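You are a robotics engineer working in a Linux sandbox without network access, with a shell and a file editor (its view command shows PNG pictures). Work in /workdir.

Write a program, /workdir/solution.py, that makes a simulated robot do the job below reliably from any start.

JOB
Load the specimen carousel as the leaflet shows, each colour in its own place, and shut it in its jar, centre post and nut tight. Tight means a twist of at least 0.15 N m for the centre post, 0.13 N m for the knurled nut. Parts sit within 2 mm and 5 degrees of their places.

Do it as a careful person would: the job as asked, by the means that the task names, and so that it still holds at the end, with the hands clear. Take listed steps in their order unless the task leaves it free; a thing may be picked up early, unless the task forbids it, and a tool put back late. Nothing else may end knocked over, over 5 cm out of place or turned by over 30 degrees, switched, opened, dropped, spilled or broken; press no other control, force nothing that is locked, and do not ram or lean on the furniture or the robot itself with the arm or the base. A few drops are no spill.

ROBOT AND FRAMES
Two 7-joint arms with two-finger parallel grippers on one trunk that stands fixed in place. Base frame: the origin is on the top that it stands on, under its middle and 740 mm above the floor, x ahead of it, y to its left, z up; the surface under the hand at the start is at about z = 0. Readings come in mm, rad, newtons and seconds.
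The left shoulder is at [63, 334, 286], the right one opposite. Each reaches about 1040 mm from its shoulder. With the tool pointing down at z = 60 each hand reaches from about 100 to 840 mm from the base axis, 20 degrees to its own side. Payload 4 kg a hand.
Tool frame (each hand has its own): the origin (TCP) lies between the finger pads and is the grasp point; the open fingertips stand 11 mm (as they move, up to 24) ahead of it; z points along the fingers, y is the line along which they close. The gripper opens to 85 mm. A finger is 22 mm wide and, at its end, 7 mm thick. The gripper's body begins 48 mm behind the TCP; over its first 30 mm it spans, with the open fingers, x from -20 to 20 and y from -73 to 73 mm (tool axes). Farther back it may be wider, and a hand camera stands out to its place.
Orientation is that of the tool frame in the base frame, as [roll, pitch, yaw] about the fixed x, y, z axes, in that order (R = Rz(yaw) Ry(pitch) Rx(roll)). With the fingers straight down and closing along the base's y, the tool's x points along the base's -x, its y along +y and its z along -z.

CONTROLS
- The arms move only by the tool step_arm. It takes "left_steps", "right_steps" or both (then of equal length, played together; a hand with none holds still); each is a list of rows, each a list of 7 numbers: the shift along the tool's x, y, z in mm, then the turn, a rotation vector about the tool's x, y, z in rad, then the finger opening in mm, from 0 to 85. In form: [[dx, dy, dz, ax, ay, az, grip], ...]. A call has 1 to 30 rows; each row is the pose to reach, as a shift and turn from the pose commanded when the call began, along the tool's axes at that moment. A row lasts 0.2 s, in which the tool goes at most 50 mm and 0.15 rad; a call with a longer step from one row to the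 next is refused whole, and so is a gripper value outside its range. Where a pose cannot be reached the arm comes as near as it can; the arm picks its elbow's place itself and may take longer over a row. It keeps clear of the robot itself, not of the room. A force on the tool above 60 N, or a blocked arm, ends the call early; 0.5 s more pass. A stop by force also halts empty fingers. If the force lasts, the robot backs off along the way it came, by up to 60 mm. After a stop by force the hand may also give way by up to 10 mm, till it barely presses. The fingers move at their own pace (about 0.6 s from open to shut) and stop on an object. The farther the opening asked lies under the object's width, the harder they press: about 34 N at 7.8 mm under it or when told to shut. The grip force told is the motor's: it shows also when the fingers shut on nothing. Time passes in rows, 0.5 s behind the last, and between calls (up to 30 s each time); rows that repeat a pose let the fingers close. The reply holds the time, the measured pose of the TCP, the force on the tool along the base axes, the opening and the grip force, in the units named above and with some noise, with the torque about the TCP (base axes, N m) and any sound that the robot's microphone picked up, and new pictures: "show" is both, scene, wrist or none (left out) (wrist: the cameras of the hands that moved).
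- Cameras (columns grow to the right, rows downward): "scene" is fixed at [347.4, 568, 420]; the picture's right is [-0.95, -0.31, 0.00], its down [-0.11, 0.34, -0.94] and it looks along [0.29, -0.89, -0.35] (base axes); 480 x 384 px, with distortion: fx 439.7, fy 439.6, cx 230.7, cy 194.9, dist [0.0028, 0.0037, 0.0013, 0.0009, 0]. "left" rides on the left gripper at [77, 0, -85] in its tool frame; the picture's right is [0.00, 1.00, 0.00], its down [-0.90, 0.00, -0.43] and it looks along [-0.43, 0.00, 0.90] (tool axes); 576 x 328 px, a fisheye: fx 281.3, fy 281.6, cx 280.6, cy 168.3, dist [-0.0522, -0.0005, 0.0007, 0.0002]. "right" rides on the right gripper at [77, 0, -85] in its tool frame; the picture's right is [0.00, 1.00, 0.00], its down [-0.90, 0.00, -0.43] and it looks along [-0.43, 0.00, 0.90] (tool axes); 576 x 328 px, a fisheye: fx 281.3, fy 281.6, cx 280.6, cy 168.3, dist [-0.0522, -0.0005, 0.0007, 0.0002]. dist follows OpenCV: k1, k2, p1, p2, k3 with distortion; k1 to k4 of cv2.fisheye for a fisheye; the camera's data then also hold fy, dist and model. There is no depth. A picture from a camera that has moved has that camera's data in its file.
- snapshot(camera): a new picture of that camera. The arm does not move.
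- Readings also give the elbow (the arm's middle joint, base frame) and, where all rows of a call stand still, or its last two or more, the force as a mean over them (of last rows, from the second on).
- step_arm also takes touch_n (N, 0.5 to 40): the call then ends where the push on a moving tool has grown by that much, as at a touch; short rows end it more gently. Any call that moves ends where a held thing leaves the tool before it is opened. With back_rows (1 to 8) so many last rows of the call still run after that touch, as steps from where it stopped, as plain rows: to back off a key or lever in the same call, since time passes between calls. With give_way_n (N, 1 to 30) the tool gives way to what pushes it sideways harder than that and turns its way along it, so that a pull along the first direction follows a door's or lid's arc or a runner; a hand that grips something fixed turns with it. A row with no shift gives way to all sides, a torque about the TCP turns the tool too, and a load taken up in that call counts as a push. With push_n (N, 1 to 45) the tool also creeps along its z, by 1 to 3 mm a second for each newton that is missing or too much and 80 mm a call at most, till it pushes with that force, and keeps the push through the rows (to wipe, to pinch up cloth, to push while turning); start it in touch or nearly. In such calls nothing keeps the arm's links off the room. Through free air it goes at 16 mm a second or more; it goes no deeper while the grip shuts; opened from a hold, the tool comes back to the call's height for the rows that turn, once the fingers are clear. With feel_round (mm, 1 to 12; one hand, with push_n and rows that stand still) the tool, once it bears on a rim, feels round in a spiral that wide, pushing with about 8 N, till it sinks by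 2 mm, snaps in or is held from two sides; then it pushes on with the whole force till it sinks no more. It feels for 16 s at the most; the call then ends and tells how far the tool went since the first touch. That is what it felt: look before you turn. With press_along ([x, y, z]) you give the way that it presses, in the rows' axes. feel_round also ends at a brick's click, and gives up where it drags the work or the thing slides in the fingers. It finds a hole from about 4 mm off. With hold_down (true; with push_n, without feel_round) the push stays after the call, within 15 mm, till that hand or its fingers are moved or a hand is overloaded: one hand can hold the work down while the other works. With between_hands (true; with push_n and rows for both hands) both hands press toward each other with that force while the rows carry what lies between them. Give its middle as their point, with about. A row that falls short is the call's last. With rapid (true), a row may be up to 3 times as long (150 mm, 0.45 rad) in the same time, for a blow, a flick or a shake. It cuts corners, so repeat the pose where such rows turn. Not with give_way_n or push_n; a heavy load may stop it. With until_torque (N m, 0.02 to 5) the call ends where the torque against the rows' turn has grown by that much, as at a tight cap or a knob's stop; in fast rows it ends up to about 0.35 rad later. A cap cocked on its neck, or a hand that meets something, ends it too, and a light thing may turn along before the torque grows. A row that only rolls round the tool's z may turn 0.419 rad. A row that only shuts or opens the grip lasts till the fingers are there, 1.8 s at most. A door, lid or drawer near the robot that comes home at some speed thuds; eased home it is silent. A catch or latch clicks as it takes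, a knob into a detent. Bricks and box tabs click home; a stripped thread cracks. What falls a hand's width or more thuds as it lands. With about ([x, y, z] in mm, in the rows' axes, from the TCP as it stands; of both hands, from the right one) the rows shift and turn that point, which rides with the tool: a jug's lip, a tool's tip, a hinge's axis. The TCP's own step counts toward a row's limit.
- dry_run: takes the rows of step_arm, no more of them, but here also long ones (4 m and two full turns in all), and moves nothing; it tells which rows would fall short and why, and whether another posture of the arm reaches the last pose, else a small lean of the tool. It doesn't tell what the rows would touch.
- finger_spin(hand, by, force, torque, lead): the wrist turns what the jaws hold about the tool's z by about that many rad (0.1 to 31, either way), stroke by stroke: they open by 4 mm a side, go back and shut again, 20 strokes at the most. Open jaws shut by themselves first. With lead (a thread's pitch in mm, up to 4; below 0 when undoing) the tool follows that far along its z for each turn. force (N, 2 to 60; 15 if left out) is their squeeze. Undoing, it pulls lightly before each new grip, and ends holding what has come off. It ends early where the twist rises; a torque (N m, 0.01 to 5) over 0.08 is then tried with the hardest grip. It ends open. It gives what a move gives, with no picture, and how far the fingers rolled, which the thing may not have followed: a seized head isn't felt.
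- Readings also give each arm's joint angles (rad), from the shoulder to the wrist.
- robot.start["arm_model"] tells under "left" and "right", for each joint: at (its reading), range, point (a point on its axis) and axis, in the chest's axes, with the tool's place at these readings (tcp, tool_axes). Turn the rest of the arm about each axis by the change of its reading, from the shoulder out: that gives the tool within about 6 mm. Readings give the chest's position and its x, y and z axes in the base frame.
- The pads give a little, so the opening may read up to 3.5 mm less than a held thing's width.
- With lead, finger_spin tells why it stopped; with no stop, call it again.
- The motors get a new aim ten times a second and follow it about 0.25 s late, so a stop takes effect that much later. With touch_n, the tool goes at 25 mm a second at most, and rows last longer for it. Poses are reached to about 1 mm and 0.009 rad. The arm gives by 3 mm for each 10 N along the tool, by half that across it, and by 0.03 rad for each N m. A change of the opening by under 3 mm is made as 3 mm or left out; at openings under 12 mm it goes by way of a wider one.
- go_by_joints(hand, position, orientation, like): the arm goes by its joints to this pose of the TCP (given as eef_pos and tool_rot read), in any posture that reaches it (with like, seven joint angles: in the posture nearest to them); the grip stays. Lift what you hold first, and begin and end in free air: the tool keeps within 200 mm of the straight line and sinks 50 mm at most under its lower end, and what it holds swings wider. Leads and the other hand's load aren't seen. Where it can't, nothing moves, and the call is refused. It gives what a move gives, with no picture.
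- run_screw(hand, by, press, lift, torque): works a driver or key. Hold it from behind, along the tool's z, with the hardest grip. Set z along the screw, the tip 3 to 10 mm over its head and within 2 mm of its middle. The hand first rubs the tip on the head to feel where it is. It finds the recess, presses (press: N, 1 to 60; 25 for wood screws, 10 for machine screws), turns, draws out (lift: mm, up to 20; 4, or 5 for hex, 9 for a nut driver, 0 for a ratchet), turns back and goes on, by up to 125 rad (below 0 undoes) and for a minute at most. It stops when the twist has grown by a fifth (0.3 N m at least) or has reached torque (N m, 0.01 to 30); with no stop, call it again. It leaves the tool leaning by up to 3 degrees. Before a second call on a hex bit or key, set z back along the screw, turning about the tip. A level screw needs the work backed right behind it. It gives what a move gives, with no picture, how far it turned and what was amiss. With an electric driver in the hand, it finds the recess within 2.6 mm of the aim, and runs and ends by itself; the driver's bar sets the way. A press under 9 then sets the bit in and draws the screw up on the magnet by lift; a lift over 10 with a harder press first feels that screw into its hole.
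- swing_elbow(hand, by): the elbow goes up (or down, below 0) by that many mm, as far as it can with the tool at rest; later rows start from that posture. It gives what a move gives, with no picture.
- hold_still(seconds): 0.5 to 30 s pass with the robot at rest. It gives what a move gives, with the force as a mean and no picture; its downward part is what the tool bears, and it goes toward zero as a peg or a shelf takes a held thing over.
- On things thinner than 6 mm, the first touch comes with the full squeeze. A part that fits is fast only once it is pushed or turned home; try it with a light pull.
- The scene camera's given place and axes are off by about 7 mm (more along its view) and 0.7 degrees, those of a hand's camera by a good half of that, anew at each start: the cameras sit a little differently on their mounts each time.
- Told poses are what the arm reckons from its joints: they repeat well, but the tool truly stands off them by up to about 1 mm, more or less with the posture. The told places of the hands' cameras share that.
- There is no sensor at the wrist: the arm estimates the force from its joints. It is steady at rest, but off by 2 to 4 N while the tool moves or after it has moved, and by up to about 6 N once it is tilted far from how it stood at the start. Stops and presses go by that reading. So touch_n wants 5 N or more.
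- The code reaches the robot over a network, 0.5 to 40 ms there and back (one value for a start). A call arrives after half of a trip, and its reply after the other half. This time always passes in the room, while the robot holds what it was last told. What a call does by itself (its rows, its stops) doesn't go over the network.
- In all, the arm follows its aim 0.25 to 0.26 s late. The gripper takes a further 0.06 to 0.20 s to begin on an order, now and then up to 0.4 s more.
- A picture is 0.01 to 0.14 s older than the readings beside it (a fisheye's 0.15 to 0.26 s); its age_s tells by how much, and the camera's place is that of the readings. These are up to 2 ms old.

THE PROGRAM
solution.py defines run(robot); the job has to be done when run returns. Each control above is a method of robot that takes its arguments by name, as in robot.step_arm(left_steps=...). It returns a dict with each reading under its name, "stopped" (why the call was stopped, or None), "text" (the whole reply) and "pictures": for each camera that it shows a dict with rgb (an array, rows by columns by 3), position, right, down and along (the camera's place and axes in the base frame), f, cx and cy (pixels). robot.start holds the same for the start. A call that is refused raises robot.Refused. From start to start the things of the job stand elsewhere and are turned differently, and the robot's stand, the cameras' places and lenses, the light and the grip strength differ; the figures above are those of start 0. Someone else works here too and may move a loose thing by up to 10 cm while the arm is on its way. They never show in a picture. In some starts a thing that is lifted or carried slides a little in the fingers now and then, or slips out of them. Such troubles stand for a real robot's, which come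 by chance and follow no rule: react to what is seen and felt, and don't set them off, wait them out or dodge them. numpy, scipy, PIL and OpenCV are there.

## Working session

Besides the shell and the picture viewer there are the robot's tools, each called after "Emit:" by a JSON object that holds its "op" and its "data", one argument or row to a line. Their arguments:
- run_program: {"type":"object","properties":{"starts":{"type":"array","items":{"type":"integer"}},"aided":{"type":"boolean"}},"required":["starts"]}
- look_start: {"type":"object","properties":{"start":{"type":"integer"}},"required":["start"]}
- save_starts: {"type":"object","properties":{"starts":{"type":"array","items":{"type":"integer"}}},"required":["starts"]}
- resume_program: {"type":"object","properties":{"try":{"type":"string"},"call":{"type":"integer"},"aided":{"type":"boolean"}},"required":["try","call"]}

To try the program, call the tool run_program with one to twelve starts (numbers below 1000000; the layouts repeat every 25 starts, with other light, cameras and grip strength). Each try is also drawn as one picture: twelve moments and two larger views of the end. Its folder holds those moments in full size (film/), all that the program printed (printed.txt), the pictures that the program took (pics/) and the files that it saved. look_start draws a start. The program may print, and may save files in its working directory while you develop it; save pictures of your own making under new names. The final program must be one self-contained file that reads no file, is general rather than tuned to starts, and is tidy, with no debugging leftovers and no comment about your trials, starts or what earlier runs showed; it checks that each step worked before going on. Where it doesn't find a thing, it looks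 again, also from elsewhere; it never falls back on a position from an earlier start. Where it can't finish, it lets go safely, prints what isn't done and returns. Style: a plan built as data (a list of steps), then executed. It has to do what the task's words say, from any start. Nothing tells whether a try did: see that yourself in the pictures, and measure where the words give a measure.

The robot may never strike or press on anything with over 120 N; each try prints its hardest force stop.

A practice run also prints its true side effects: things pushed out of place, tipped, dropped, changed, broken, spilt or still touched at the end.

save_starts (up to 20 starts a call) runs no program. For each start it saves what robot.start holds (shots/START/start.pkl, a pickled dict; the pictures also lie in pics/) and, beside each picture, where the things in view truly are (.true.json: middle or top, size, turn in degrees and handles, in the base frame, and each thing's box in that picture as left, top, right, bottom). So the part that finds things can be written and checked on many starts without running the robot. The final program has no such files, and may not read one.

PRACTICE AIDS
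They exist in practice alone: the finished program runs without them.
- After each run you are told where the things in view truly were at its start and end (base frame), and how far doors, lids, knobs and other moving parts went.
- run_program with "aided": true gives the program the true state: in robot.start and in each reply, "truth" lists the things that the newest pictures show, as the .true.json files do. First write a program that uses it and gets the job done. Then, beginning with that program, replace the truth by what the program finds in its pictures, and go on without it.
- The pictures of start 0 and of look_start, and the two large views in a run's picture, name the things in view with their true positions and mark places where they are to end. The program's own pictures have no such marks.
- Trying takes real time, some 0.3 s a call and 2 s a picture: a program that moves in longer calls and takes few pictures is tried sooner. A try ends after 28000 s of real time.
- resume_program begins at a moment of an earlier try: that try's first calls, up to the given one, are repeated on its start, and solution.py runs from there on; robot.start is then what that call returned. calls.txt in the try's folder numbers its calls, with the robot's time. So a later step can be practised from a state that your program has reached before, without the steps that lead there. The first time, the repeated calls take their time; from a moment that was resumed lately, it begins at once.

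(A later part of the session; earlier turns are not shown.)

```bash
cd /workdir; ls; wc -l src/*.py; cat build.sh; cat dev.py; cat all.py
```

```text
__pycache__
all.py
build.sh
camlib.py
choose.py
choose_012.py
dev.py
dims.py
ex1.py
ex2.py
ex3.py
ex4.py
ex5.py
fitlib.py
geo1.py
geo2.pkl
geo2.py
geo3.py
layouts.txt
leaf.py
mlib.py
mock.py
mont.py
pics
q.py
runs
shots
solution.py
src
src_011
start0
sub.py
t1.py
t10.py
t11.py
t12.py
t2.py
t3.py
t4.py
t5.py
t6.py
t7.py
t8.py
t9.py
tlib.py
up.py
v
  208 src/a_head.py
  318 src/b_see.py
  126 src/c_find.py
  187 src/d_arm.py
  166 src/e_bench.py
   60 src/f_grasp.py
  291 src/g_hand.py
  204 src/h_job.py
   69 src/i_plan.py
 1629 total
#!/bin/bash
# ./build.sh        -> development solution.py ; ./build.sh final -> tidy solution.py
cd /workdir
if [ "$1" = final ]; then cat src/[a-y]_*.py | grep -v '# dev$' > solution.py
else (cat src/[a-y]_*.py dev.py; echo "LAYOUTS = $(cat layouts.txt)"; cat ${1:-choose.py}) > solution.py; fi
python3 -m py_compile solution.py && python3 -m pyflakes solution.py 2>/dev/null; wc -l solution.py


# ---- development harness
import pickle, time
np.set_printoptions(precision=2, suppress=True, linewidth=220)
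class Dev:
    def __init__(s): s.n = 0; s.texts = []; s.meta = {}; s.job = None; s.file = None; s.t0 = time.time()
    def begin(s, robot):
        s.robot = robot; s.start = robot.start; s.Refused = robot.Refused; s.file = open("log.txt", "w")
        s.layout = int(np.linalg.norm(np.array(LAYOUTS) - robot.start["right_eef_pos"], axis=1).argmin())
        return s
    def __getattr__(s, name):
        def call(**kw):
            s.n += 1
            r = getattr(s.robot, name)(**kw)
            rest = " ".join(l for l in r["text"].split("\n") if not l.startswith(("left_", "right_", "time", "chest", "right joints", "left joints")))
            s.texts.append(rest)
            if "right_eef_pos" in r:
                o = {k: v for k, v in kw.items() if not k.endswith("steps") and k not in ("hand", "like", "position", "orientation", "press_along")}
                log("  #%d %s[%d] %s t=%.1f p=%s rot=%s F=%s Tz=%.2f w=%.1f/%.0f q=%s %s" % (s.n, name[:4], len(kw.get("right_steps", ())), o, r["time"], r["right_eef_pos"], np.round(r["right_tool_rot"], 3).tolist(), r["right_contact_force"], r["right_ft_torque"][2], r["right_width"], r["right_grasp_force"], np.round(r["right_joint angles"], 1), rest[:260]))
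                if s.job:
                    j = s.job; h = j.hand
                    s.meta[s.n] = dict(pos=r["right_eef_pos"], rot=r["right_tool_rot"], width=r["right_width"], mount=h.camera.mount, grey=h.camera.grey, held=h.held and h.held.name, hold=None if h.hold is None else h.hold.copy(), base=j.bench.base.pose, rack=j.bench.rack.pose, ground=j.bench.ground and j.bench.ground.points[j.bench.ground.vertices], grip=h.arm.grip,
                                       parts={p.name: (p.kind, p.paint, None if p.pose is None else p.pose.copy(), p.seat if p.seated else None) for p in j.bench.parts})
                    if s.n % 5 == 0: s.end()
            return r
        return call
    def end(s): pickle.dump(s.meta, open("meta.pkl", "wb"))
    def twist_test(s, job):
        arm = job.arm; w = arm.width
        def tz(n=6): return np.mean([s.robot.hold_still(seconds=0.5)["right_ft_torque"][2] for _ in range(n)])
        if VARIANT != "twist": return
        st = arm.stance
        if arm.roll < -2.3: arm.move(st + [0, 0, 0, 1.0, 0]); st = arm.stance
        t0 = tz(); arm.jaws(0); t1 = tz(); out = []
        for a in (0.03, 0.1, 0.3):
            arm.move(st - [0, 0, 0, a, 0]); out.append((a, round(float(st[3] - arm.stance_of(arm.pose)[3]), 3), round(tz(), 3)))
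        arm.jaws(w); log("twist open %.3f shut %.3f" % (t0, t1), out, "open %.3f" % tz())
    def choose(s, job, plan):
        s.job = job
        return choose(s, job, plan)
DEV = Dev()
def log(*a):
    if DEV.file: print("[%d]" % (time.time() - DEV.t0), *a, file=DEV.file, flush=True)
VARIANT = 0
def choose(s, job, plan): return plan
```

```bash
cd /workdir; cat src/a_head.py src/b_see.py
```

```text
"""Load the specimen carousel as its leaflet shows and shut it in its jar.

The right hand does the work and looks with its own camera. Every part is a turned shape, so it is
found and measured by fitting its outline to the edges in the pictures. Lengths are in mm, and a
pose is a 4 x 4 matrix in the base frame.
"""
import re
from dataclasses import dataclass, field, replace
from functools import cached_property, lru_cache
from itertools import chain, product, repeat

import cv2
import numpy as np
from scipy.ndimage import gaussian_filter1d, maximum_filter
from scipy.optimize import least_squares
from scipy.spatial import ConvexHull
from scipy.spatial.transform import Rotation

# ---------------------------------------------------------------- the parts


@dataclass(frozen=True)
class Shape:
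    """A turned part. Heights count from the face that it stands on."""
    drums: tuple            # its cylinders, the widest first: (radius, bottom, top)
    marks: tuple            # further circles on its top faces or, at height 0, its underside: (radius, height)
    face: tuple             # the top face that shows its colour: (inner radius, outer radius, height)
    width: float = 0        # between the fingers
    tips: float = 0         # height of the fingertips when it is held
    slant: float = 0        # how far the fingers may be out of line with it when it is put in
    rests: tuple = (0,)     # the leans, in degrees from upright, at which it comes to rest on a flat top
    core: tuple = (0, 0)    # half the sides of a rectangle that takes the place of the axis

    @property
    def radius(self):
        return self.drums[0][0] + np.hypot(*self.core)

    @property
    def middle(self):
        return sum(self.drums[0][1:]) / 2

    @property
    def top(self):
        return max(drum[2] for drum in self.drums)

    def radial(self, points):
        """How far points, given in the part's own frame, lie from its axis."""
        return np.linalg.norm(np.maximum(np.abs(points[..., :2]) - self.core, 0), axis=-1)


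SHAPES = {
    "base": Shape(((95, 0, 15), (52, 15, 20), (4, 20, 55)), (), (55, 95, 15)),
    "rack": Shape(((2, 0, 12),), (), (0, 2, 12), core=(118, 43)),
    "plate": Shape(((80, 0, 10), (11, 10, 24)), ((4.4, 24),), (50, 80, 10), 22, 12, 0.35),
    "post": Shape(((9.8, 0, 21.9), (2.8, 21.9, 49.4)), (), (4, 9.8, 21.9), 19.8, 5, 0.04, (0, 90)),
    "mount": Shape(((12.45, 0, 17.7),), ((4.6, 19),), (5.5, 12.45, 17.7), 25, 8.5, 0.04, (0, 90, 180)),
    "collar": Shape(((15, 0, 10),), ((10.4, 10), (13, 0)), (10.4, 15, 10), 30, 1.5, 0.04, (0, 90, 180)),
    "stub": Shape(((9.2, 0, 4.7), (8.05, 4.7, 8.8), (1.6, -8, 0)), (), (0, 8.05, 8.8), 18, 1.5, 0.15, (47, 97, 180)),
    "lid": Shape(((90, 0, 52), (14, 52, 66)), ((3.3, 66),), (4.5, 14, 66), 28, 54, 0.35),
    "nut": Shape(((16, 0, 14.3),), ((3, 0),), (0, 16, 14.3), 32, 3, 0.04, (0, 90, 180)),
}
SEAL = (87.5, 16)           # the red ring on the base: radius, height
KEY_CIRCLE = 42             # the key pin and its red-ringed hole lie this far from the axis
KEY_RING, KEY_PIN_TOP = 5.8, 31
PLATE_SEAT, PLATE_TOP, RACK_TOP = 20, 30, 12
HOLE_SHADE = 2.3            # the dark part of a pin hole begins this far under the plate's top
RACK_HOLES = (192, 48)      # the sides of the rectangle on which they lie

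# ---------------------------------------------------------------- geometry

UP = np.array([0.0, 0.0, 1.0])


def pose_of(position, axes=np.eye(3)):
    pose = np.eye(4)
    pose[:3, :3], pose[:3, 3] = axes, position
    return pose


def moved(pose, points):
    return np.asarray(points, float) @ pose[:3, :3].T + pose[:3, 3]


def turn(vector):
    return Rotation.from_rotvec(vector).as_matrix()


def unit(vector):
    return vector / np.maximum(np.linalg.norm(vector, axis=-1, keepdims=True), 1e-9)


def wrapped(angle):
    return (angle + np.pi) % (2 * np.pi) - np.pi


def yaw_of(pose):
    return np.arctan2(pose[1, 0], pose[0, 0])


def polar(radius, angle, height=0.0):
    return np.stack(np.broadcast_arrays(radius * np.cos(angle), radius * np.sin(angle), height), -1)


def distance(first, second):
    return np.linalg.norm(first[:3, 3] - second[:3, 3])


def best_first(ranked):
    return sorted(ranked, key=lambda entry: -entry[0])


def cheapest(options, further_cost, limit=np.inf):
    """The choice among the (cost, choice) options that costs least in all, if that is under the limit."""
    best = None
    for cost, choice in sorted(options, key=lambda option: option[0]):
        if cost >= limit:
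            break
        cost += further_cost(choice)
        if cost < limit:
            limit, best = cost, choice
    return best


def is_upright(pose):
    return pose[2, 2] > 0.98


def lean_of(pose, heading):
    """How far a part's top leans away from the heading."""
    return np.arctan2(-pose[:3, 2] @ polar(1, heading), pose[2, 2])


def heading_of(pose):
    """The heading from which a part's top leans straight away."""
    return np.arctan2(-pose[1, 2], -pose[0, 2])


def clearance(shape, pose):
    """The height of a part's middle over the top that it rests on."""
    if is_upright(pose):
        return shape.middle
    return max(radius * np.hypot(*pose[:2, 2]) - (height - shape.middle) * pose[2, 2]
               for radius, *heights in shape.drums for height in heights)


def resting(shape, spot, lean=0.0, heading=0.0):
    """The pose of a part that rests on the spot, with its middle over it."""
    pose = pose_of(spot, turn(heading * UP) @ turn([0, -lean, 0]))
    return pose_of(spot + clearance(shape, pose) * UP - shape.middle * pose[:3, 2], pose[:3, :3])


def spot_under(shape, pose):
    return moved(pose, shape.middle * UP) - clearance(shape, pose) * UP


def circle(radius, height, spacing=1.2, most=120):
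    """Points on a level circle about the z axis, and its direction at each."""
    angles = np.linspace(0, 2 * np.pi, int(np.clip(2 * np.pi * radius / spacing, 16, most)), endpoint=False)
    return polar(radius, angles, height), polar(1.0, angles + np.pi / 2)


def hidden(drums, points, eye):
    """Which points the drums hide from the eye, all in the drums' own frame."""
    ray = eye - points
    covered = np.zeros(len(points), bool)
    rise = np.where(np.abs(ray[:, 2]) < 1e-6, 1e-6, ray[:, 2])
    nearest = -(points[:, :2] * ray[:, :2]).sum(1) / np.maximum((ray[:, :2] ** 2).sum(1), 1e-9)
    for radius, bottom, top in drums:
        ends = (np.array([[bottom + 0.2], [top - 0.2]]) - points[:, 2]) / rise
        first, last = np.maximum(ends.min(0), 0), np.minimum(ends.max(0), 1)
        closest = points[:, :2] + np.clip(nearest, first, last)[:, None] * ray[:, :2]
        covered |= (first < last) & (np.linalg.norm(closest, axis=1) < radius - 0.2)
    return covered


def outline(shape, eye):
    """The edges of a shape that show from the eye, in its own frame: points and directions."""
    bearing, off_axis = np.arctan2(eye[1], eye[0]), np.hypot(eye[0], eye[1])
    pieces = [circle(*mark) for mark in shape.marks if (eye[2] > mark[1]) == (mark[1] > 0)]
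    for radius, bottom, top in shape.drums:
        spread = np.arccos(min(radius / max(off_axis, 1e-6), 1))
        for height, face_shows in ((top, eye[2] > top), (bottom, eye[2] < bottom)):
            points, directions = circle(radius, height)
            shows = face_shows | (np.abs(wrapped(np.arctan2(points[:, 1], points[:, 0]) - bearing)) < spread)
            pieces.append((points[shows], directions[shows]))
        count = int((top - bottom) * off_axis / np.linalg.norm(eye) / 1.2)
        for side in (-spread, spread) if spread and count else ():
            heights = bottom + (top - bottom) * (np.arange(count) + 0.5) / count
            pieces.append((polar(radius, bearing + side, heights), np.tile(UP, (count, 1))))
    points, directions = (np.concatenate(column) for column in zip(*pieces))
    shows = ~hidden(shape.drums, points, eye)
    return points[shows], directions[shows]


def tip_lead(opening):
    """How far the fingertips stand ahead of the TCP; they swing on links 57 mm long."""
    return np.sqrt(57 ** 2 - (opening / 2 - 5) ** 2) - 32.4


def finger_blocks(opening):
    """The corners of the convex blocks that make up both fingers, in the tool frame."""
    gap, tip = opening / 2, tip_lead(opening)
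    profiles = [(11, [(gap, tip), (gap + 8, tip), (gap + 15, tip - 16), (gap + 16, tip - 40), (gap, tip - 40)]),
                (14, [(gap, tip - 38), (gap + 16, tip - 34), (gap + 33, tip - 46), (gap + 33, tip - 60), (gap, tip - 60)]),
                (20, [(gap + 1, tip - 40), (gap + 14, tip - 40), (22, -78), (5, -78)]),
                (11, [(gap + 20, tip - 48), (gap + 33, tip - 46), (72, -68 - opening / 5), (50, -85)])]
    return [np.array([(x, side * y, z) for x in (-half, half) for y, z in profile])
            for half, profile in profiles for side in (-1, 1)]


# ---------------------------------------------------------------- pictures


class Camera:
    """The hand's fisheye: its lens, its place on the tool and the colour it gives the bench."""

    def __init__(self, picture, tool):
        self.focal = np.array([picture["f"], picture["fy"]])
        self.middle = np.array([picture["cx"], picture["cy"]])
        self.bend = np.r_[picture["dist"][::-1], 1.0]
        axes = Rotation.from_matrix(np.column_stack([picture[name] for name in ("right", "down", "along")]))
        self.mount = np.linalg.inv(tool) @ pose_of(picture["position"], axes.as_matrix())
        self.grey = np.full(3, 140, np.float32)
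        rows, columns = picture["rgb"].shape[:2]
        self.field = np.zeros((rows, columns), np.uint8)
        cv2.circle(self.field, tuple(int(v) for v in self.middle), int(0.485 * columns), 1, -1)
        self.field[:2] = self.field[-2:] = 0

    def pixels(self, points):
        off_axis = np.maximum(np.hypot(points[..., 0], points[..., 1]), 1e-9)
        angle = np.minimum(np.arctan2(off_axis, points[..., 2]), 1.6)
        scale = angle * np.polyval(self.bend, angle ** 2) / off_axis
        return points[..., :2] * scale[..., None] * self.focal + self.middle

    def clear_of_fingers(self, opening):
        mask = self.field.copy()
        for block in finger_blocks(opening):
            edges = np.linspace(block[:, None], block[None], 4).reshape(-1, 3)
            hull = cv2.convexHull(self.pixels(moved(np.linalg.inv(self.mount), edges)).round().astype(np.int32))
            cv2.fillConvexPoly(mask, hull, 0)
        return mask


def sample(image, pixels, method=cv2.INTER_LINEAR):
    grid = pixels.astype(np.float32).reshape(-1, pixels.shape[-2], 2)
    return cv2.remap(image, grid, None, method).reshape(pixels.shape[:-1] + image.shape[2:])


class View:
    """One picture, with the pose of the tool when it was taken."""

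    def __init__(self, camera, rgb, tool, opening):
        self.camera, self.rgb, self.tool, self.opening = camera, rgb, tool, opening

    @cached_property
    def image(self):
        """The colours, scaled so that the bench is (1, 1, 1)."""
        return self.rgb.astype(np.float32) / self.camera.grey

    @cached_property
    def slopes(self):
        smooth = cv2.GaussianBlur(self.image, (0, 0), 0.8)
        return [cv2.Sobel(smooth, -1, *order, scale=1 / 8) for order in ((1, 0), (0, 1))]

    @cached_property
    def clear(self):
        return self.camera.clear_of_fingers(self.opening)

    @property
    def eye(self):
        return self.tool @ self.camera.mount

    def project(self, points):
        return self.camera.pixels(moved(np.linalg.inv(self.eye), points))

    def sees(self, pixels):
        return sample(self.clear, pixels, cv2.INTER_NEAREST) > 0

    def across(self, points, directions):
        """Where an edge lies in the picture, and the direction across it there."""
        pixels = self.project(points)
        along = unit(self.project(points + 0.1 * directions) - pixels)
        return pixels, np.column_stack([along[:, 1], -along[:, 0]])

    def level(self, xs, ys, height):
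        """The picture as a map of a level plane, indexed [x, y], and where the map is valid."""
        pixels = self.project(np.stack(np.broadcast_arrays(xs[:, None], ys[None], height), -1))
        return sample(self.image, pixels), self.sees(pixels)

    def colours(self, points):
        pixels = self.project(points)
        return sample(self.image, pixels)[self.sees(pixels)]


def redness(colours):
    return (colours[..., 0] - colours[..., 1]) / (colours[..., 0] + colours[..., 1] + 0.5)


@dataclass
class Trace:
    """What a picture shows along an expected edge."""
    view: View
    points: np.ndarray      # the model points whose edge was found
    pixels: np.ndarray
    normals: np.ndarray
    sought: int             # how many model points were in sight

    def misfit(self, pose):
        return ((self.view.project(moved(pose, self.points)) - self.pixels) * self.normals).sum(1)


def trace(view, pose, points, directions, reach, sort="edge"):
    """Look across an expected line, up to reach pixels, for an edge or for the middle of a red stripe."""
    pixels, normals = view.across(moved(pose, points), directions @ pose[:3, :3].T)
    offsets = np.arange(-reach - 2, reach + 2.01, 0.25)
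    lines = pixels[:, None] + offsets[:, None] * normals[:, None]
    if not len(lines):
        return Trace(view, points, pixels, normals, 0)
    colours = sample(view.image, lines)
    if sort == "stripe":
        strength, least = gaussian_filter1d(redness(colours), 3, axis=1), 0.06
    else:
        strength, least = 4 * np.linalg.norm(gaussian_filter1d(colours, 2, axis=1, order=1), axis=2), 0.035
    offsets, strength = offsets[7:-7], strength[:, 7:-7]
    before, at, after = strength[:, :-2], strength[:, 1:-1], strength[:, 2:]
    peaks = np.where((at >= before) & (at >= after), at, 0)
    best = np.arange(len(lines)), (peaks * np.exp(-0.7 * (offsets[1:-1] / reach) ** 2)).argmax(1)
    shift = (before[best] - after[best]) / (2 * (before[best] + after[best] - 2 * at[best]) - 1e-9)
    found = pixels + (offsets[1:-1][best[1]] + 0.25 * np.clip(shift, -1, 1))[:, None] * normals
    in_sight = view.sees(lines).all(1)
    good = in_sight & (peaks[best] > least)
    return Trace(view, points[good], found[good], normals[good], int(in_sight.sum()))


def shifted(pose, change, axes=np.eye(3)):
    """The pose after a shift along, and a turn about, the given axes."""
    return pose_of(pose[:3, 3] + axes @ change[:3], turn(axes @ change[3:]) @ pose[:3, :3])


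def settle(tracer, pose, leeway, reaches, axes=np.eye(3)):
    """Fit a pose to what tracer(pose, reach) finds; leeway tells how far each of its six values may stray.

    Returns the pose and the share of the lines in sight that the pictures bear out."""
    basis = np.diag(leeway)[:, np.array(leeway) > 0]
    values = np.zeros(basis.shape[1])

    def misfits(trial):
        at = shifted(pose, basis @ trial, axes)
        return np.concatenate([t.misfit(at) for t in traces])

    for reach in reaches:
        traces = tracer(shifted(pose, basis @ values, axes), reach)
        for _ in range(3):
            errors = misfits(values)
            slopes = np.column_stack([(misfits(values + step) - errors) / 1e-3 for step in 1e-3 * np.eye(len(values))])
            weights = 1 / (1 + (errors / (0.3 * reach)) ** 2)
            values = values - np.linalg.solve(slopes.T @ (weights[:, None] * slopes) + np.eye(len(values)),
                                              slopes.T @ (weights * errors) + values)
    borne_out = (np.abs(misfits(values)) < 0.9).sum() / max(sum(t.sought for t in traces), 25)
    return shifted(pose, basis @ values, axes), borne_out


def outline_from(view, shape, pose):
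    return outline(shape, moved(np.linalg.inv(pose), view.eye[:3, 3]))


def best_shift(views, shape, pose, shifts):
    """The pose under the one of the shifts that lays the shape's outline best on the pictures' edges, and its score."""
    total, count = np.zeros(len(shifts)), np.zeros(len(shifts))
    for view in views:
        points, directions = outline_from(view, shape, pose)
        points = moved(pose, points)
        normals = view.across(points, directions @ pose[:3, :3].T)[1]
        pixels = view.project(points + shifts[:, None])
        strength = np.linalg.norm(sum(sample(slope, pixels) * normals[:, [k]] for k, slope in enumerate(view.slopes)), axis=2)
        in_sight = view.sees(pixels)
        total += (in_sight * strength / (strength + 0.1)).sum(1)
        count += in_sight.sum(1)
    scores = total / (count + 20)
    return pose_of(pose[:3, 3] + shifts[scores.argmax()], pose[:3, :3]), scores.max()


def grid(span, step, first=np.eye(3)[0], second=np.eye(3)[1]):
    values = np.arange(-span, span + step / 2, step)
    return (values[:, None, None] * first + values[None, :, None] * second).reshape(-1, 3)


def shape_tracer(views, shape):
    return lambda pose, reach: [trace(view, pose, *outline_from(view, shape, pose), reach) for view in views]


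def fit_resting(views, shape, pose, span, swing=0.06):
    """Measure where a part rests whose level is known and, if it leans, which way it points."""
    pose = best_shift(views, shape, pose, grid(span, 0.5))[0]
    if abs(pose[2, 2]) > 0.98:
        return settle(shape_tracer(views, shape), pose, (3, 3, 0, 0, 0, 0), (1.5, 1.25))
    return settle(shape_tracer(views, shape), pose, (3, 3, 0, 0, 0.02, swing), (2, 1.5, 1.25), turn(heading_of(pose) * UP))


# ---------------------------------------------------------------- the base and the plate


def seal_traces(views, pose, reach, occluders=()):
    traces = []
    for view in views:
        points, directions = circle(*SEAL)
        shows = in_the_open(view, moved(pose, points), occluders)
        traces.append(trace(view, pose, points[shows], directions[shows], reach, "stripe"))
    return traces


def in_the_open(view, points, occluders):
    """Which points are not hidden by one of the (shape, pose) pairs."""
    shows = np.ones(len(points), bool)
    for shape, pose in occluders:
        inverse = np.linalg.inv(pose)
        drums = [(radius + 1.5, bottom, top + 1) for radius, bottom, top in shape.drums]
        shows &= ~hidden(drums, moved(inverse, points), moved(inverse, view.eye[:3, 3]))
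    return shows


def plate_traces(views, pose, reach, occluders=(), lift=0):
    """The rim of the plate, which lies lift above the pose, and the red ring round its key hole, on the x axis."""
    radius, _, top = SHAPES["plate"].drums[0]
    ring, ring_directions = circle(KEY_RING, lift + top)
    lines = [(*circle(radius, lift + top), "edge"), (ring + (KEY_CIRCLE, 0, 0), ring_directions, "stripe")]
    traces = []
    for view in views:
        for points, directions, sort in lines:
            shows = in_the_open(view, moved(pose, points), occluders)
            traces.append(trace(view, pose, points[shows], directions[shows], reach, sort))
    return traces


def key_bearing(views, centre, mark):
    """The bearing about centre at which the red mark, given as points about its own middle, shows best."""
    bearings = np.radians(np.arange(0, 360, 0.5))
    total, count = np.zeros(len(bearings)), np.zeros(len(bearings))
    for view in views:
        pixels = view.project(centre + polar(KEY_CIRCLE, bearings)[:, None] + mark)
        in_sight = view.sees(pixels)
        total += (redness(sample(view.image, pixels)) * in_sight).sum(1)
        count += in_sight.sum(1)
    red = total / (count + 0.1 * len(mark))
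    excess = np.maximum(red - (red.max() + np.median(red)) / 2, 0)
    excess *= np.abs(wrapped(bearings - bearings[red.argmax()])) < 0.2
    return np.angle(excess @ np.exp(1j * bearings)), red.max() - np.median(red)


def key_pin_bearing(views, centre):
    mark = np.concatenate([circle(2.2, height)[0] for height in np.linspace(PLATE_SEAT + 1, KEY_PIN_TOP, 5)])
    return key_bearing(views, centre, mark)


def key_hole_bearing(views, centre):
    return key_bearing(views, centre, circle(KEY_RING, SHAPES["plate"].drums[0][2])[0])


def hole_near(view, spot):
    """Where the plate's dark pin hole near the spot lies, or None if it doesn't show."""
    xs, ys = (np.arange(-4, 4.1, 0.25) + c for c in spot[:2])
    image, valid = view.level(xs, ys, spot[2] - HOLE_SHADE)
    grey = image.mean(2)
    dark = np.maximum((np.median(grey) + grey.min()) / 2 - grey, 0)
    if not valid.all() or grey.min() > 0.6 * np.median(grey) or dark[1:-1, 1:-1].sum() < 0.98 * dark.sum():
        return None
    return np.array([dark.sum(1) @ xs / dark.sum(), dark.sum(0) @ ys / dark.sum(), spot[2]])


def ring_kernel(radius, blur=1.0):
    offsets = np.arange(-int(radius + 3 * blur), int(radius + 3 * blur) + 1)
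    spots = offsets[:, None] + 1j * offsets[None]
    weights = np.exp(-0.5 * ((np.abs(spots) - radius) / blur) ** 2)
    return (weights / weights.sum()).astype(np.float32), np.angle(spots)


def convolved(image, kernel):
    return cv2.filter2D(image.astype(np.float32), -1, kernel.astype(np.float32), borderType=cv2.BORDER_CONSTANT)


def find_seal(views, centre, span):
    """The middle of the base, by its red ring, and how well that shows."""
    xs, ys = (np.arange(c - span - 100, c + span + 100) for c in centre[:2])
    kernel = ring_kernel(SEAL[0])[0]
    best, place = 0, None
    for view in views:
        image, valid = view.level(xs, ys, SEAL[1])
        red = redness(image)
        stripe = np.clip(cv2.GaussianBlur(red, (0, 0), 1.5) - cv2.GaussianBlur(red, (0, 0), 6), 0, 0.04) * valid
        score = convolved(stripe / 0.04, kernel)
        i, j = np.unravel_index(score.argmax(), score.shape)
        if score[i, j] > best:
            best, place = score[i, j], np.array([xs[i], ys[j], 0])
    return place, best


def bench_colour(views, base):
    around = np.concatenate([circle(radius, 0)[0] for radius in range(115, 160, 5)]) + base
    raw = []
    for view in views:
        pixels = view.project(around)
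        raw.append(sample(view.rgb, pixels)[view.sees(pixels)])
    return np.median(np.concatenate(raw), axis=0).astype(np.float32)


def calibrate(views, base):
    """Correct the camera's place on the tool from pictures of the base's red ring.

    Returns the middle of the base and the share of the ring that the pictures bear out."""
    camera = views[0].camera
    given, leeway = camera.mount, np.array([4, 4, 4, 0.007, 0.007, 0.007])

    def adopt(values):
        camera.mount = given @ shifted(np.eye(4), values[:6] * leeway)
        return pose_of(base + np.r_[values[6:], 0])

    def misfits(values):
        pose = adopt(values)
        return np.concatenate([t.misfit(pose) for t in traces] + [values[:6]])

    values = np.zeros(8)
    for reach in (14, 8, 4, 2, 2):
        traces = seal_traces(views, adopt(values), reach)
        values = least_squares(misfits, values, loss="soft_l1", f_scale=0.4).x
    borne_out = min((np.abs(t.misfit(adopt(values))) < 1).sum() / max(t.sought, 1) for t in traces if t.sought > 30)
    return adopt(values)[:3, 3], borne_out
```

```bash
cd /workdir; cat src/c_find.py src/d_arm.py
```

```text
# ---------------------------------------------------------------- telling the parts apart

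# hue in degrees with its leeway, then the ranges of saturation and of brightness (the bench has 1)
PAINTS = {
    "yellow": (54, 12, (0.45, 1), (0.6, 9)), "orange": (25, 11, (0.45, 1), (0.6, 9)),
    "red": (3, 11, (0.45, 1), (0.5, 9)), "pink": (345, 14, (0.15, 0.45), (0.8, 9)),
    "purple": (283, 20, (0.3, 1), (0.4, 9)), "blue": (228, 18, (0.3, 1), (0.4, 9)),
    "teal": (178, 18, (0.3, 1), (0.5, 9)), "green": (125, 22, (0.25, 1), (0.4, 9)),
    "brass": (46, 11, (0.3, 1), (0.5, 9)), "copper": (27, 13, (0.22, 1), (0.5, 9)),
    "white": (0, 999, (0, 0.13), (0.95, 9)), "black": (0, 999, (0, 0.15), (0, 0.7)),
    "bench": (0, 999, (0, 0.07), (0.6, 1.4)), "grey": (0, 999, (0, 0.1), (0, 9)),
}


def tint(colours):
    """Hue, saturation and brightness of a patch; highlights have little say in it."""
    chroma = colours @ np.exp(2j * np.pi / 3 * np.arange(3))
    brightness = colours.max(1)
    return (np.degrees(np.angle(chroma.sum())) % 360,
            np.percentile(np.abs(chroma) / (brightness + 0.1), 70), np.median(brightness))


def within(value, low, high, fade):
    return np.exp(-(max(low - value, value - high, 0) / fade) ** 2)


def paint_match(colours, paint):
    if len(colours) < 8:
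        return 0
    hue, saturation, brightness = tint(colours)
    wanted, leeway, saturations, brightnesses = PAINTS[paint]
    off = abs((hue - wanted + 180) % 360 - 180)
    return (within(off, 0, leeway / 2, leeway) * within(saturation, *saturations, 0.06)
            * within(brightness, *brightnesses, 0.15))


def colours_at(views, shape, pose, points):
    """The colours at those of the points, given in the part's frame, that the part doesn't hide."""
    found = [np.zeros((0, 3))]
    for view in views:
        shows = ~hidden(shape.drums, points, moved(np.linalg.inv(pose), view.eye[:3, 3]))
        if shows.any():
            found.append(view.colours(moved(pose, points[shows])))
    return np.concatenate(found)


def coat_match(views, shape, paint, pose):
    """How well the part's face and the wall below it, or else its underside, show its paint."""
    inner, outer, height = shape.face
    depth = height - next(bottom for _, bottom, top in shape.drums if top == height)
    rings = [(radius, height) for radius in np.linspace(inner + 1, outer - 1, 3)]
    rings += [(outer, height - share * depth) for share in (0.2, 0.4, 0.6)]
    if pose[2, 2] < -0.9:
        rings, paint = [(outer - 1, 0)], "white" if shape is SHAPES["stub"] else paint
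    return paint_match(colours_at(views, shape, pose, np.concatenate([circle(*ring, 3)[0] for ring in rings])), paint)


def ground_match(views, shape, spot):
    """How much the surface round a part looks like one that it may rest on."""
    around = colours_at(views, shape, pose_of(spot), circle(shape.radius + 6, 0, 2)[0])
    if len(around) < 8:
        return 0
    return paint_match(np.tile(np.median(around, axis=0), (8, 1)), "bench" if spot[2] < 5 else "grey")


def circle_map(view, xs, ys, radius, height, blur):
    """For each spot of a level plane, how much of a circle about it runs along edges, and how much is in sight."""
    image, valid = view.level(xs, ys, height)
    image = cv2.GaussianBlur(image, (0, 0), 0.8)
    slope = cv2.Sobel(image, -1, 0, 1, scale=1 / 8) + 1j * cv2.Sobel(image, -1, 1, 0, scale=1 / 8)
    lie = (slope ** 2).sum(2) / ((np.abs(slope) ** 2).sum(2) + 0.015 ** 2) * valid
    weights, angles = ring_kernel(radius, blur)
    return (convolved(lie.real, weights * np.cos(2 * angles)) + convolved(lie.imag, weights * np.sin(2 * angles)),
            convolved(valid, weights))


def candidates(views, rings, centre, span, blur=1.0):
    """Spots within span of centre, and on its level, over which the (radius, height) rings show, each with a score."""
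    reach = int(span + rings[0][0] + 4)
    xs, ys = (np.arange(-reach, reach + 1) + c for c in centre[:2])
    maps = [circle_map(view, xs, ys, radius, centre[2] + height, blur) for view in views for radius, height in rings]
    score = sum(m[0] for m in maps) / (sum(m[1] for m in maps) + 0.2 * len(rings))
    in_sight = np.max([m[1] for m in maps], axis=0) > 0.7
    peaks = np.argwhere((score == maximum_filter(score, 9)) & (score > 0.2 / blur) & in_sight)
    found = [(score[i, j], np.array([xs[i], ys[j], centre[2]])) for i, j in peaks]
    return [(score, spot) for score, spot in found if np.abs(spot - centre).max() <= span]


def standing_candidates(views, shape, centre, span):
    return candidates(views, [shape.face[1:], *(mark for mark in shape.marks if mark[1])], centre, span)


def fallen_candidates(views, shape, centre, span):
    return candidates(views, [(0.85 * shape.radius, 0.8 * min(shape.radius, shape.top))], centre, span, 2.0)


def standing_sightings(views, shape, paint, spots):
    """The poses at these spots that suit a standing part of this shape and paint, each with its merit."""
    found = []
    for spot in spots:
        if (len(found) < 12 and coat_match(views, shape, paint, pose_of(spot)) > 0.3
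                and ground_match(views, shape, spot) > 0.3):
            pose, share = fit_resting(views, shape, pose_of(spot), 2)
            found.append((share * coat_match(views, shape, paint, pose) * ground_match(views, shape, pose[:3, 3]), pose))
    return found


def fallen_sightings(views, shape, paint, spot):
    """The poses in which a part may have fallen over near the spot, each with its merit.

    A pose that accounts for more edges than the upright one has the greater merit."""
    def edges(pose):
        return sum(len(outline_from(view, shape, pose)[0]) for view in views)

    found, ground = [], ground_match(views, shape, spot)
    for rest in (rest for rest in shape.rests if rest and ground > 0.3):
        headings = np.radians(np.arange(0, 360, 15)) if rest < 180 else [0]
        guesses = [best_shift(views, shape, resting(shape, spot, np.radians(rest), heading), grid(4, 1))
                   for heading in headings]
        for _, guess in best_first((score * coat_match(views, shape, paint, pose), pose) for pose, score in guesses)[:2]:
            pose, share = fit_resting(views, shape, guess, 0.5, 0.3)
            weight = np.sqrt(edges(pose) / edges(pose_of(spot)))
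            found.append((share * weight * coat_match(views, shape, paint, pose) * ground, pose))
    return found


# ---------------------------------------------------------------- the arm
#
# The fingers always close along a level line, so five numbers, a "stance", tell how the tool stands:
# x, y, z, the heading of its camera side, and the tilt of the fingers toward that heading.

WRIST_TO_TCP = 310
NEAREST, REACH = 265, 718           # from the shoulder to the wrist, with some bend of the elbow to spare
GIVE = 0.35                         # mm that the arm gives for each newton
OPEN, SHUT = 85, 0


class Trouble(Exception):
    """A step didn't go as planned and has to be begun again."""


class DeadEnd(Exception):
    """The job can't be finished."""


def tool_pose(stance):
    return pose_of(stance[:3], turn(stance[3] * UP) @ turn([0, -stance[4], 0]) @ np.diag([1, -1, -1]))


def stance_with(point, spot, heading, tilt):
    """The stance at which a point of the tool frame lies at the spot."""
    return np.r_[spot - moved(tool_pose([0, 0, 0, heading, tilt]), point), heading, tilt]


def displaced(stance, shift):
    return stance + np.r_[shift, 0, 0]


def raised(stance, height):
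    return displaced(stance, height * UP)


def backed_off(stance, length):
    return displaced(stance, -length * tool_pose(stance)[:3, 2])


def between(start, goal, stride, swing=0.14):
    """Stances from start, which is left out, to goal."""
    change = goal - start
    count = int(max(np.linalg.norm(change[:3]) / stride, np.linalg.norm(change[3:]) / swing) + 0.999) or 1
    return [start + change * (k + 1) / count for k in range(count)]


def along(start, corners, stride, swing=0.14):
    return [stance for pair in zip([start, *corners], corners) for stance in between(*pair, stride, swing)]


def slack_taken_up(stance):
    """Corners that end at stance with every joint turning the same way each time, so that its play repeats."""
    return [displaced(stance, (0, 2.5, 9)), raised(stance, 4), stance]


def number_after(words, text):
    found = re.search(words + r" *(-?\d+\.?\d*)", text)
    return float(found[1]) if found else 0.0


class Arm:
    """One arm: what it last reported, and the pose that it was last told to take."""

    def __init__(self, robot, side):
        self.robot, self.side, self.grip = robot, side, OPEN
        chest = pose_of(robot.start["chest position"], np.transpose(robot.start["chest axes"]))
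        self.shoulder = moved(chest, robot.start["arm_model"][side]["point"][1])
        self.note(robot.start)

    def note(self, reply, aim=None):
        def reading(name):
            return np.array(reply[f"{self.side}_{name}"], float)

        self.reply, self.stopped = reply, reply["stopped"]
        self.pose = pose_of(reading("eef_pos"), Rotation.from_euler("xyz", reading("tool_rot")).as_matrix())
        self.width, self.roll = float(reading("width")), reading("joint angles")[6]
        self.aim = self.pose if aim is None else aim

    def true_up(self):
        """In free air the tool stands where it was told to, so let the one inform the other."""
        shift = (self.pose - self.aim)[:3, 3]
        twist = Rotation.from_matrix(self.pose[:3, :3] @ self.aim[:3, :3].T).as_rotvec()
        share = 1 if np.linalg.norm(shift) > 2.5 or np.linalg.norm(twist) > 0.02 else 0.25
        self.aim = shifted(self.aim, share * np.r_[shift, twist])

    def stance_of(self, pose):
        about = self.bearing(pose[:3, 3]) + self.roll
        heading = about + wrapped(np.arctan2(pose[0, 1], -pose[1, 1]) - about)
        return np.r_[pose[:3, 3], heading, np.arctan2(pose[2, 0], -pose[2, 2])]

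    @property
    def stance(self):
        return self.stance_of(self.aim)

    def bearing(self, position):
        """The heading at which the wrist's last joint is in the middle of its range."""
        return np.arctan2(position[1] - self.shoulder[1], position[0] - self.shoulder[0])

    def wrist(self, stance):
        return backed_off(stance, WRIST_TO_TCP)[:3] - self.shoulder

    def reaches(self, stance):
        """Whether the arm can take the stance with its wrist in range and without letting its elbow down outward."""
        swing, tilt = stance[3] - self.bearing(stance[:3]), stance[4]
        return (abs(swing) < 2.6 - 0.8 * abs(tilt) and swing * tilt < 0.6
                and NEAREST < np.linalg.norm(self.wrist(stance)) <= REACH)

    def within_reach(self, stance):
        wrist = self.wrist(stance)
        out, limits = np.hypot(*wrist[:2]), np.sqrt(np.maximum(np.square([NEAREST, REACH]) - wrist[2] ** 2, 0))
        return displaced(stance, (np.clip(out, *limits) - out) * unit(np.r_[wrist[:2], 0]))

    def play(self, stances, grip=None, **options):
        """Go through the stances, a row each; tell whether the arm came to the end."""
        self.grip = self.grip if grip is None else grip
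        for first in range(0, len(stances), 30):
            poses = [tool_pose(stance) for stance in stances[first:first + 30]]
            steps = [np.linalg.inv(self.aim) @ pose for pose in poses]
            rows = [[*step[:3, 3].tolist(), *Rotation.from_matrix(step[:3, :3]).as_rotvec().tolist(), float(self.grip)]
                    for step in steps]
            last = first + 30 >= len(stances)
            asked = {name: value for name, value in options.items() if last or name != "show"}
            start = self.aim
            self.note(self.robot.step_arm(**{f"{self.side}_steps": rows}, **asked), poses[-1])
            if self.stopped:
                self.aim = self.left_at([start, *poses]) if "row's line" in self.stopped else self.pose
                return False
        return True

    def left_at(self, poses):
        """The pose on the rows' line that lies nearest to the tool."""
        line = np.concatenate([np.linspace(*pair, 20) for pair in zip(poses, poses[1:])])
        nearest = line[(np.linalg.norm(line[:, :3, 3] - self.pose[:3, 3], axis=1)
                        + 30 * np.linalg.norm(line[:, :3, :3] - self.pose[:3, :3], axis=(1, 2))).argmin()]
        return pose_of(nearest[:3, 3], Rotation.from_matrix(nearest[:3, :3]).as_matrix())

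    def move(self, *corners, stride=40, **options):
        return self.play(along(self.stance, corners, stride), **options)

    def jaws(self, grip):
        self.grip = grip
        self.note(self.robot.step_arm(**{f"{self.side}_steps": [[0, 0, 0, 0, 0, 0, float(grip)]]}), self.aim)

    def feel_round(self, force):
        """Press straight down, feeling round for the way in, and then let the push off."""
        down = (-UP @ self.aim[:3, :3]).tolist()
        still = [[0, 0, 0, 0, 0, 0, float(self.grip)]] * 5
        self.note(self.robot.step_arm(**{f"{self.side}_steps": still}, push_n=force, press_along=down, feel_round=4))
        if not self.stopped:
            self.aim = shifted(self.pose, np.r_[-GIVE * force * UP, 0, 0, 0])
            self.move(self.stance_of(self.pose))

    def spin(self, by, force, torque, pitch):
        """Turn what is between the fingers along its thread; tell how far the fingers rolled."""
        self.note(self.robot.finger_spin(hand=self.side, by=by, force=force, torque=torque, lead=pitch * np.sign(by)))
        self.grip = self.width
        return abs(number_after("fingers rolled:", self.reply["text"]))

    def go_by_joints(self, stance, posture):
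        pose = tool_pose(stance)
        self.note(self.robot.go_by_joints(hand=self.side, position=pose[:3, 3].tolist(), like=list(posture),
                                          orientation=Rotation.from_matrix(pose[:3, :3]).as_euler("xyz").tolist()))


@lru_cache(maxsize=None)
def hand_points(opening):
    """Points on the fingers, the gripper's body, its camera and the wrist, in the tool frame."""
    points = []
    for block in finger_blocks(opening):
        profile = block[:len(block) // 2]
        for corner, following in zip(profile, np.roll(profile, 1, axis=0)):
            edge = np.linspace(corner, following, int(np.linalg.norm(following - corner) / 5) + 2)[1:]
            points += [edge * (share, 1, 1) for share in np.linspace(-1, 1, 5)]
    body = ((8, -48), (18, -48), (32, -70), (45, -85), (45, -130), (50, -220), (50, -WRIST_TO_TCP))
    points += [circle(radius, height, 6)[0] for radius, height in body]
    points.append(grid(25, 6.25) + (77, 0, -68))
    return np.concatenate(points)


@lru_cache(maxsize=None)
def part_points(shape):
    """Points on a part's surface, in its own frame."""
    return np.concatenate([circle(radius, height, 4, 60)[0] for radius, bottom, top in shape.drums
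                           for height in np.linspace(bottom, top, 2 + int((top - bottom) / 15))])
```

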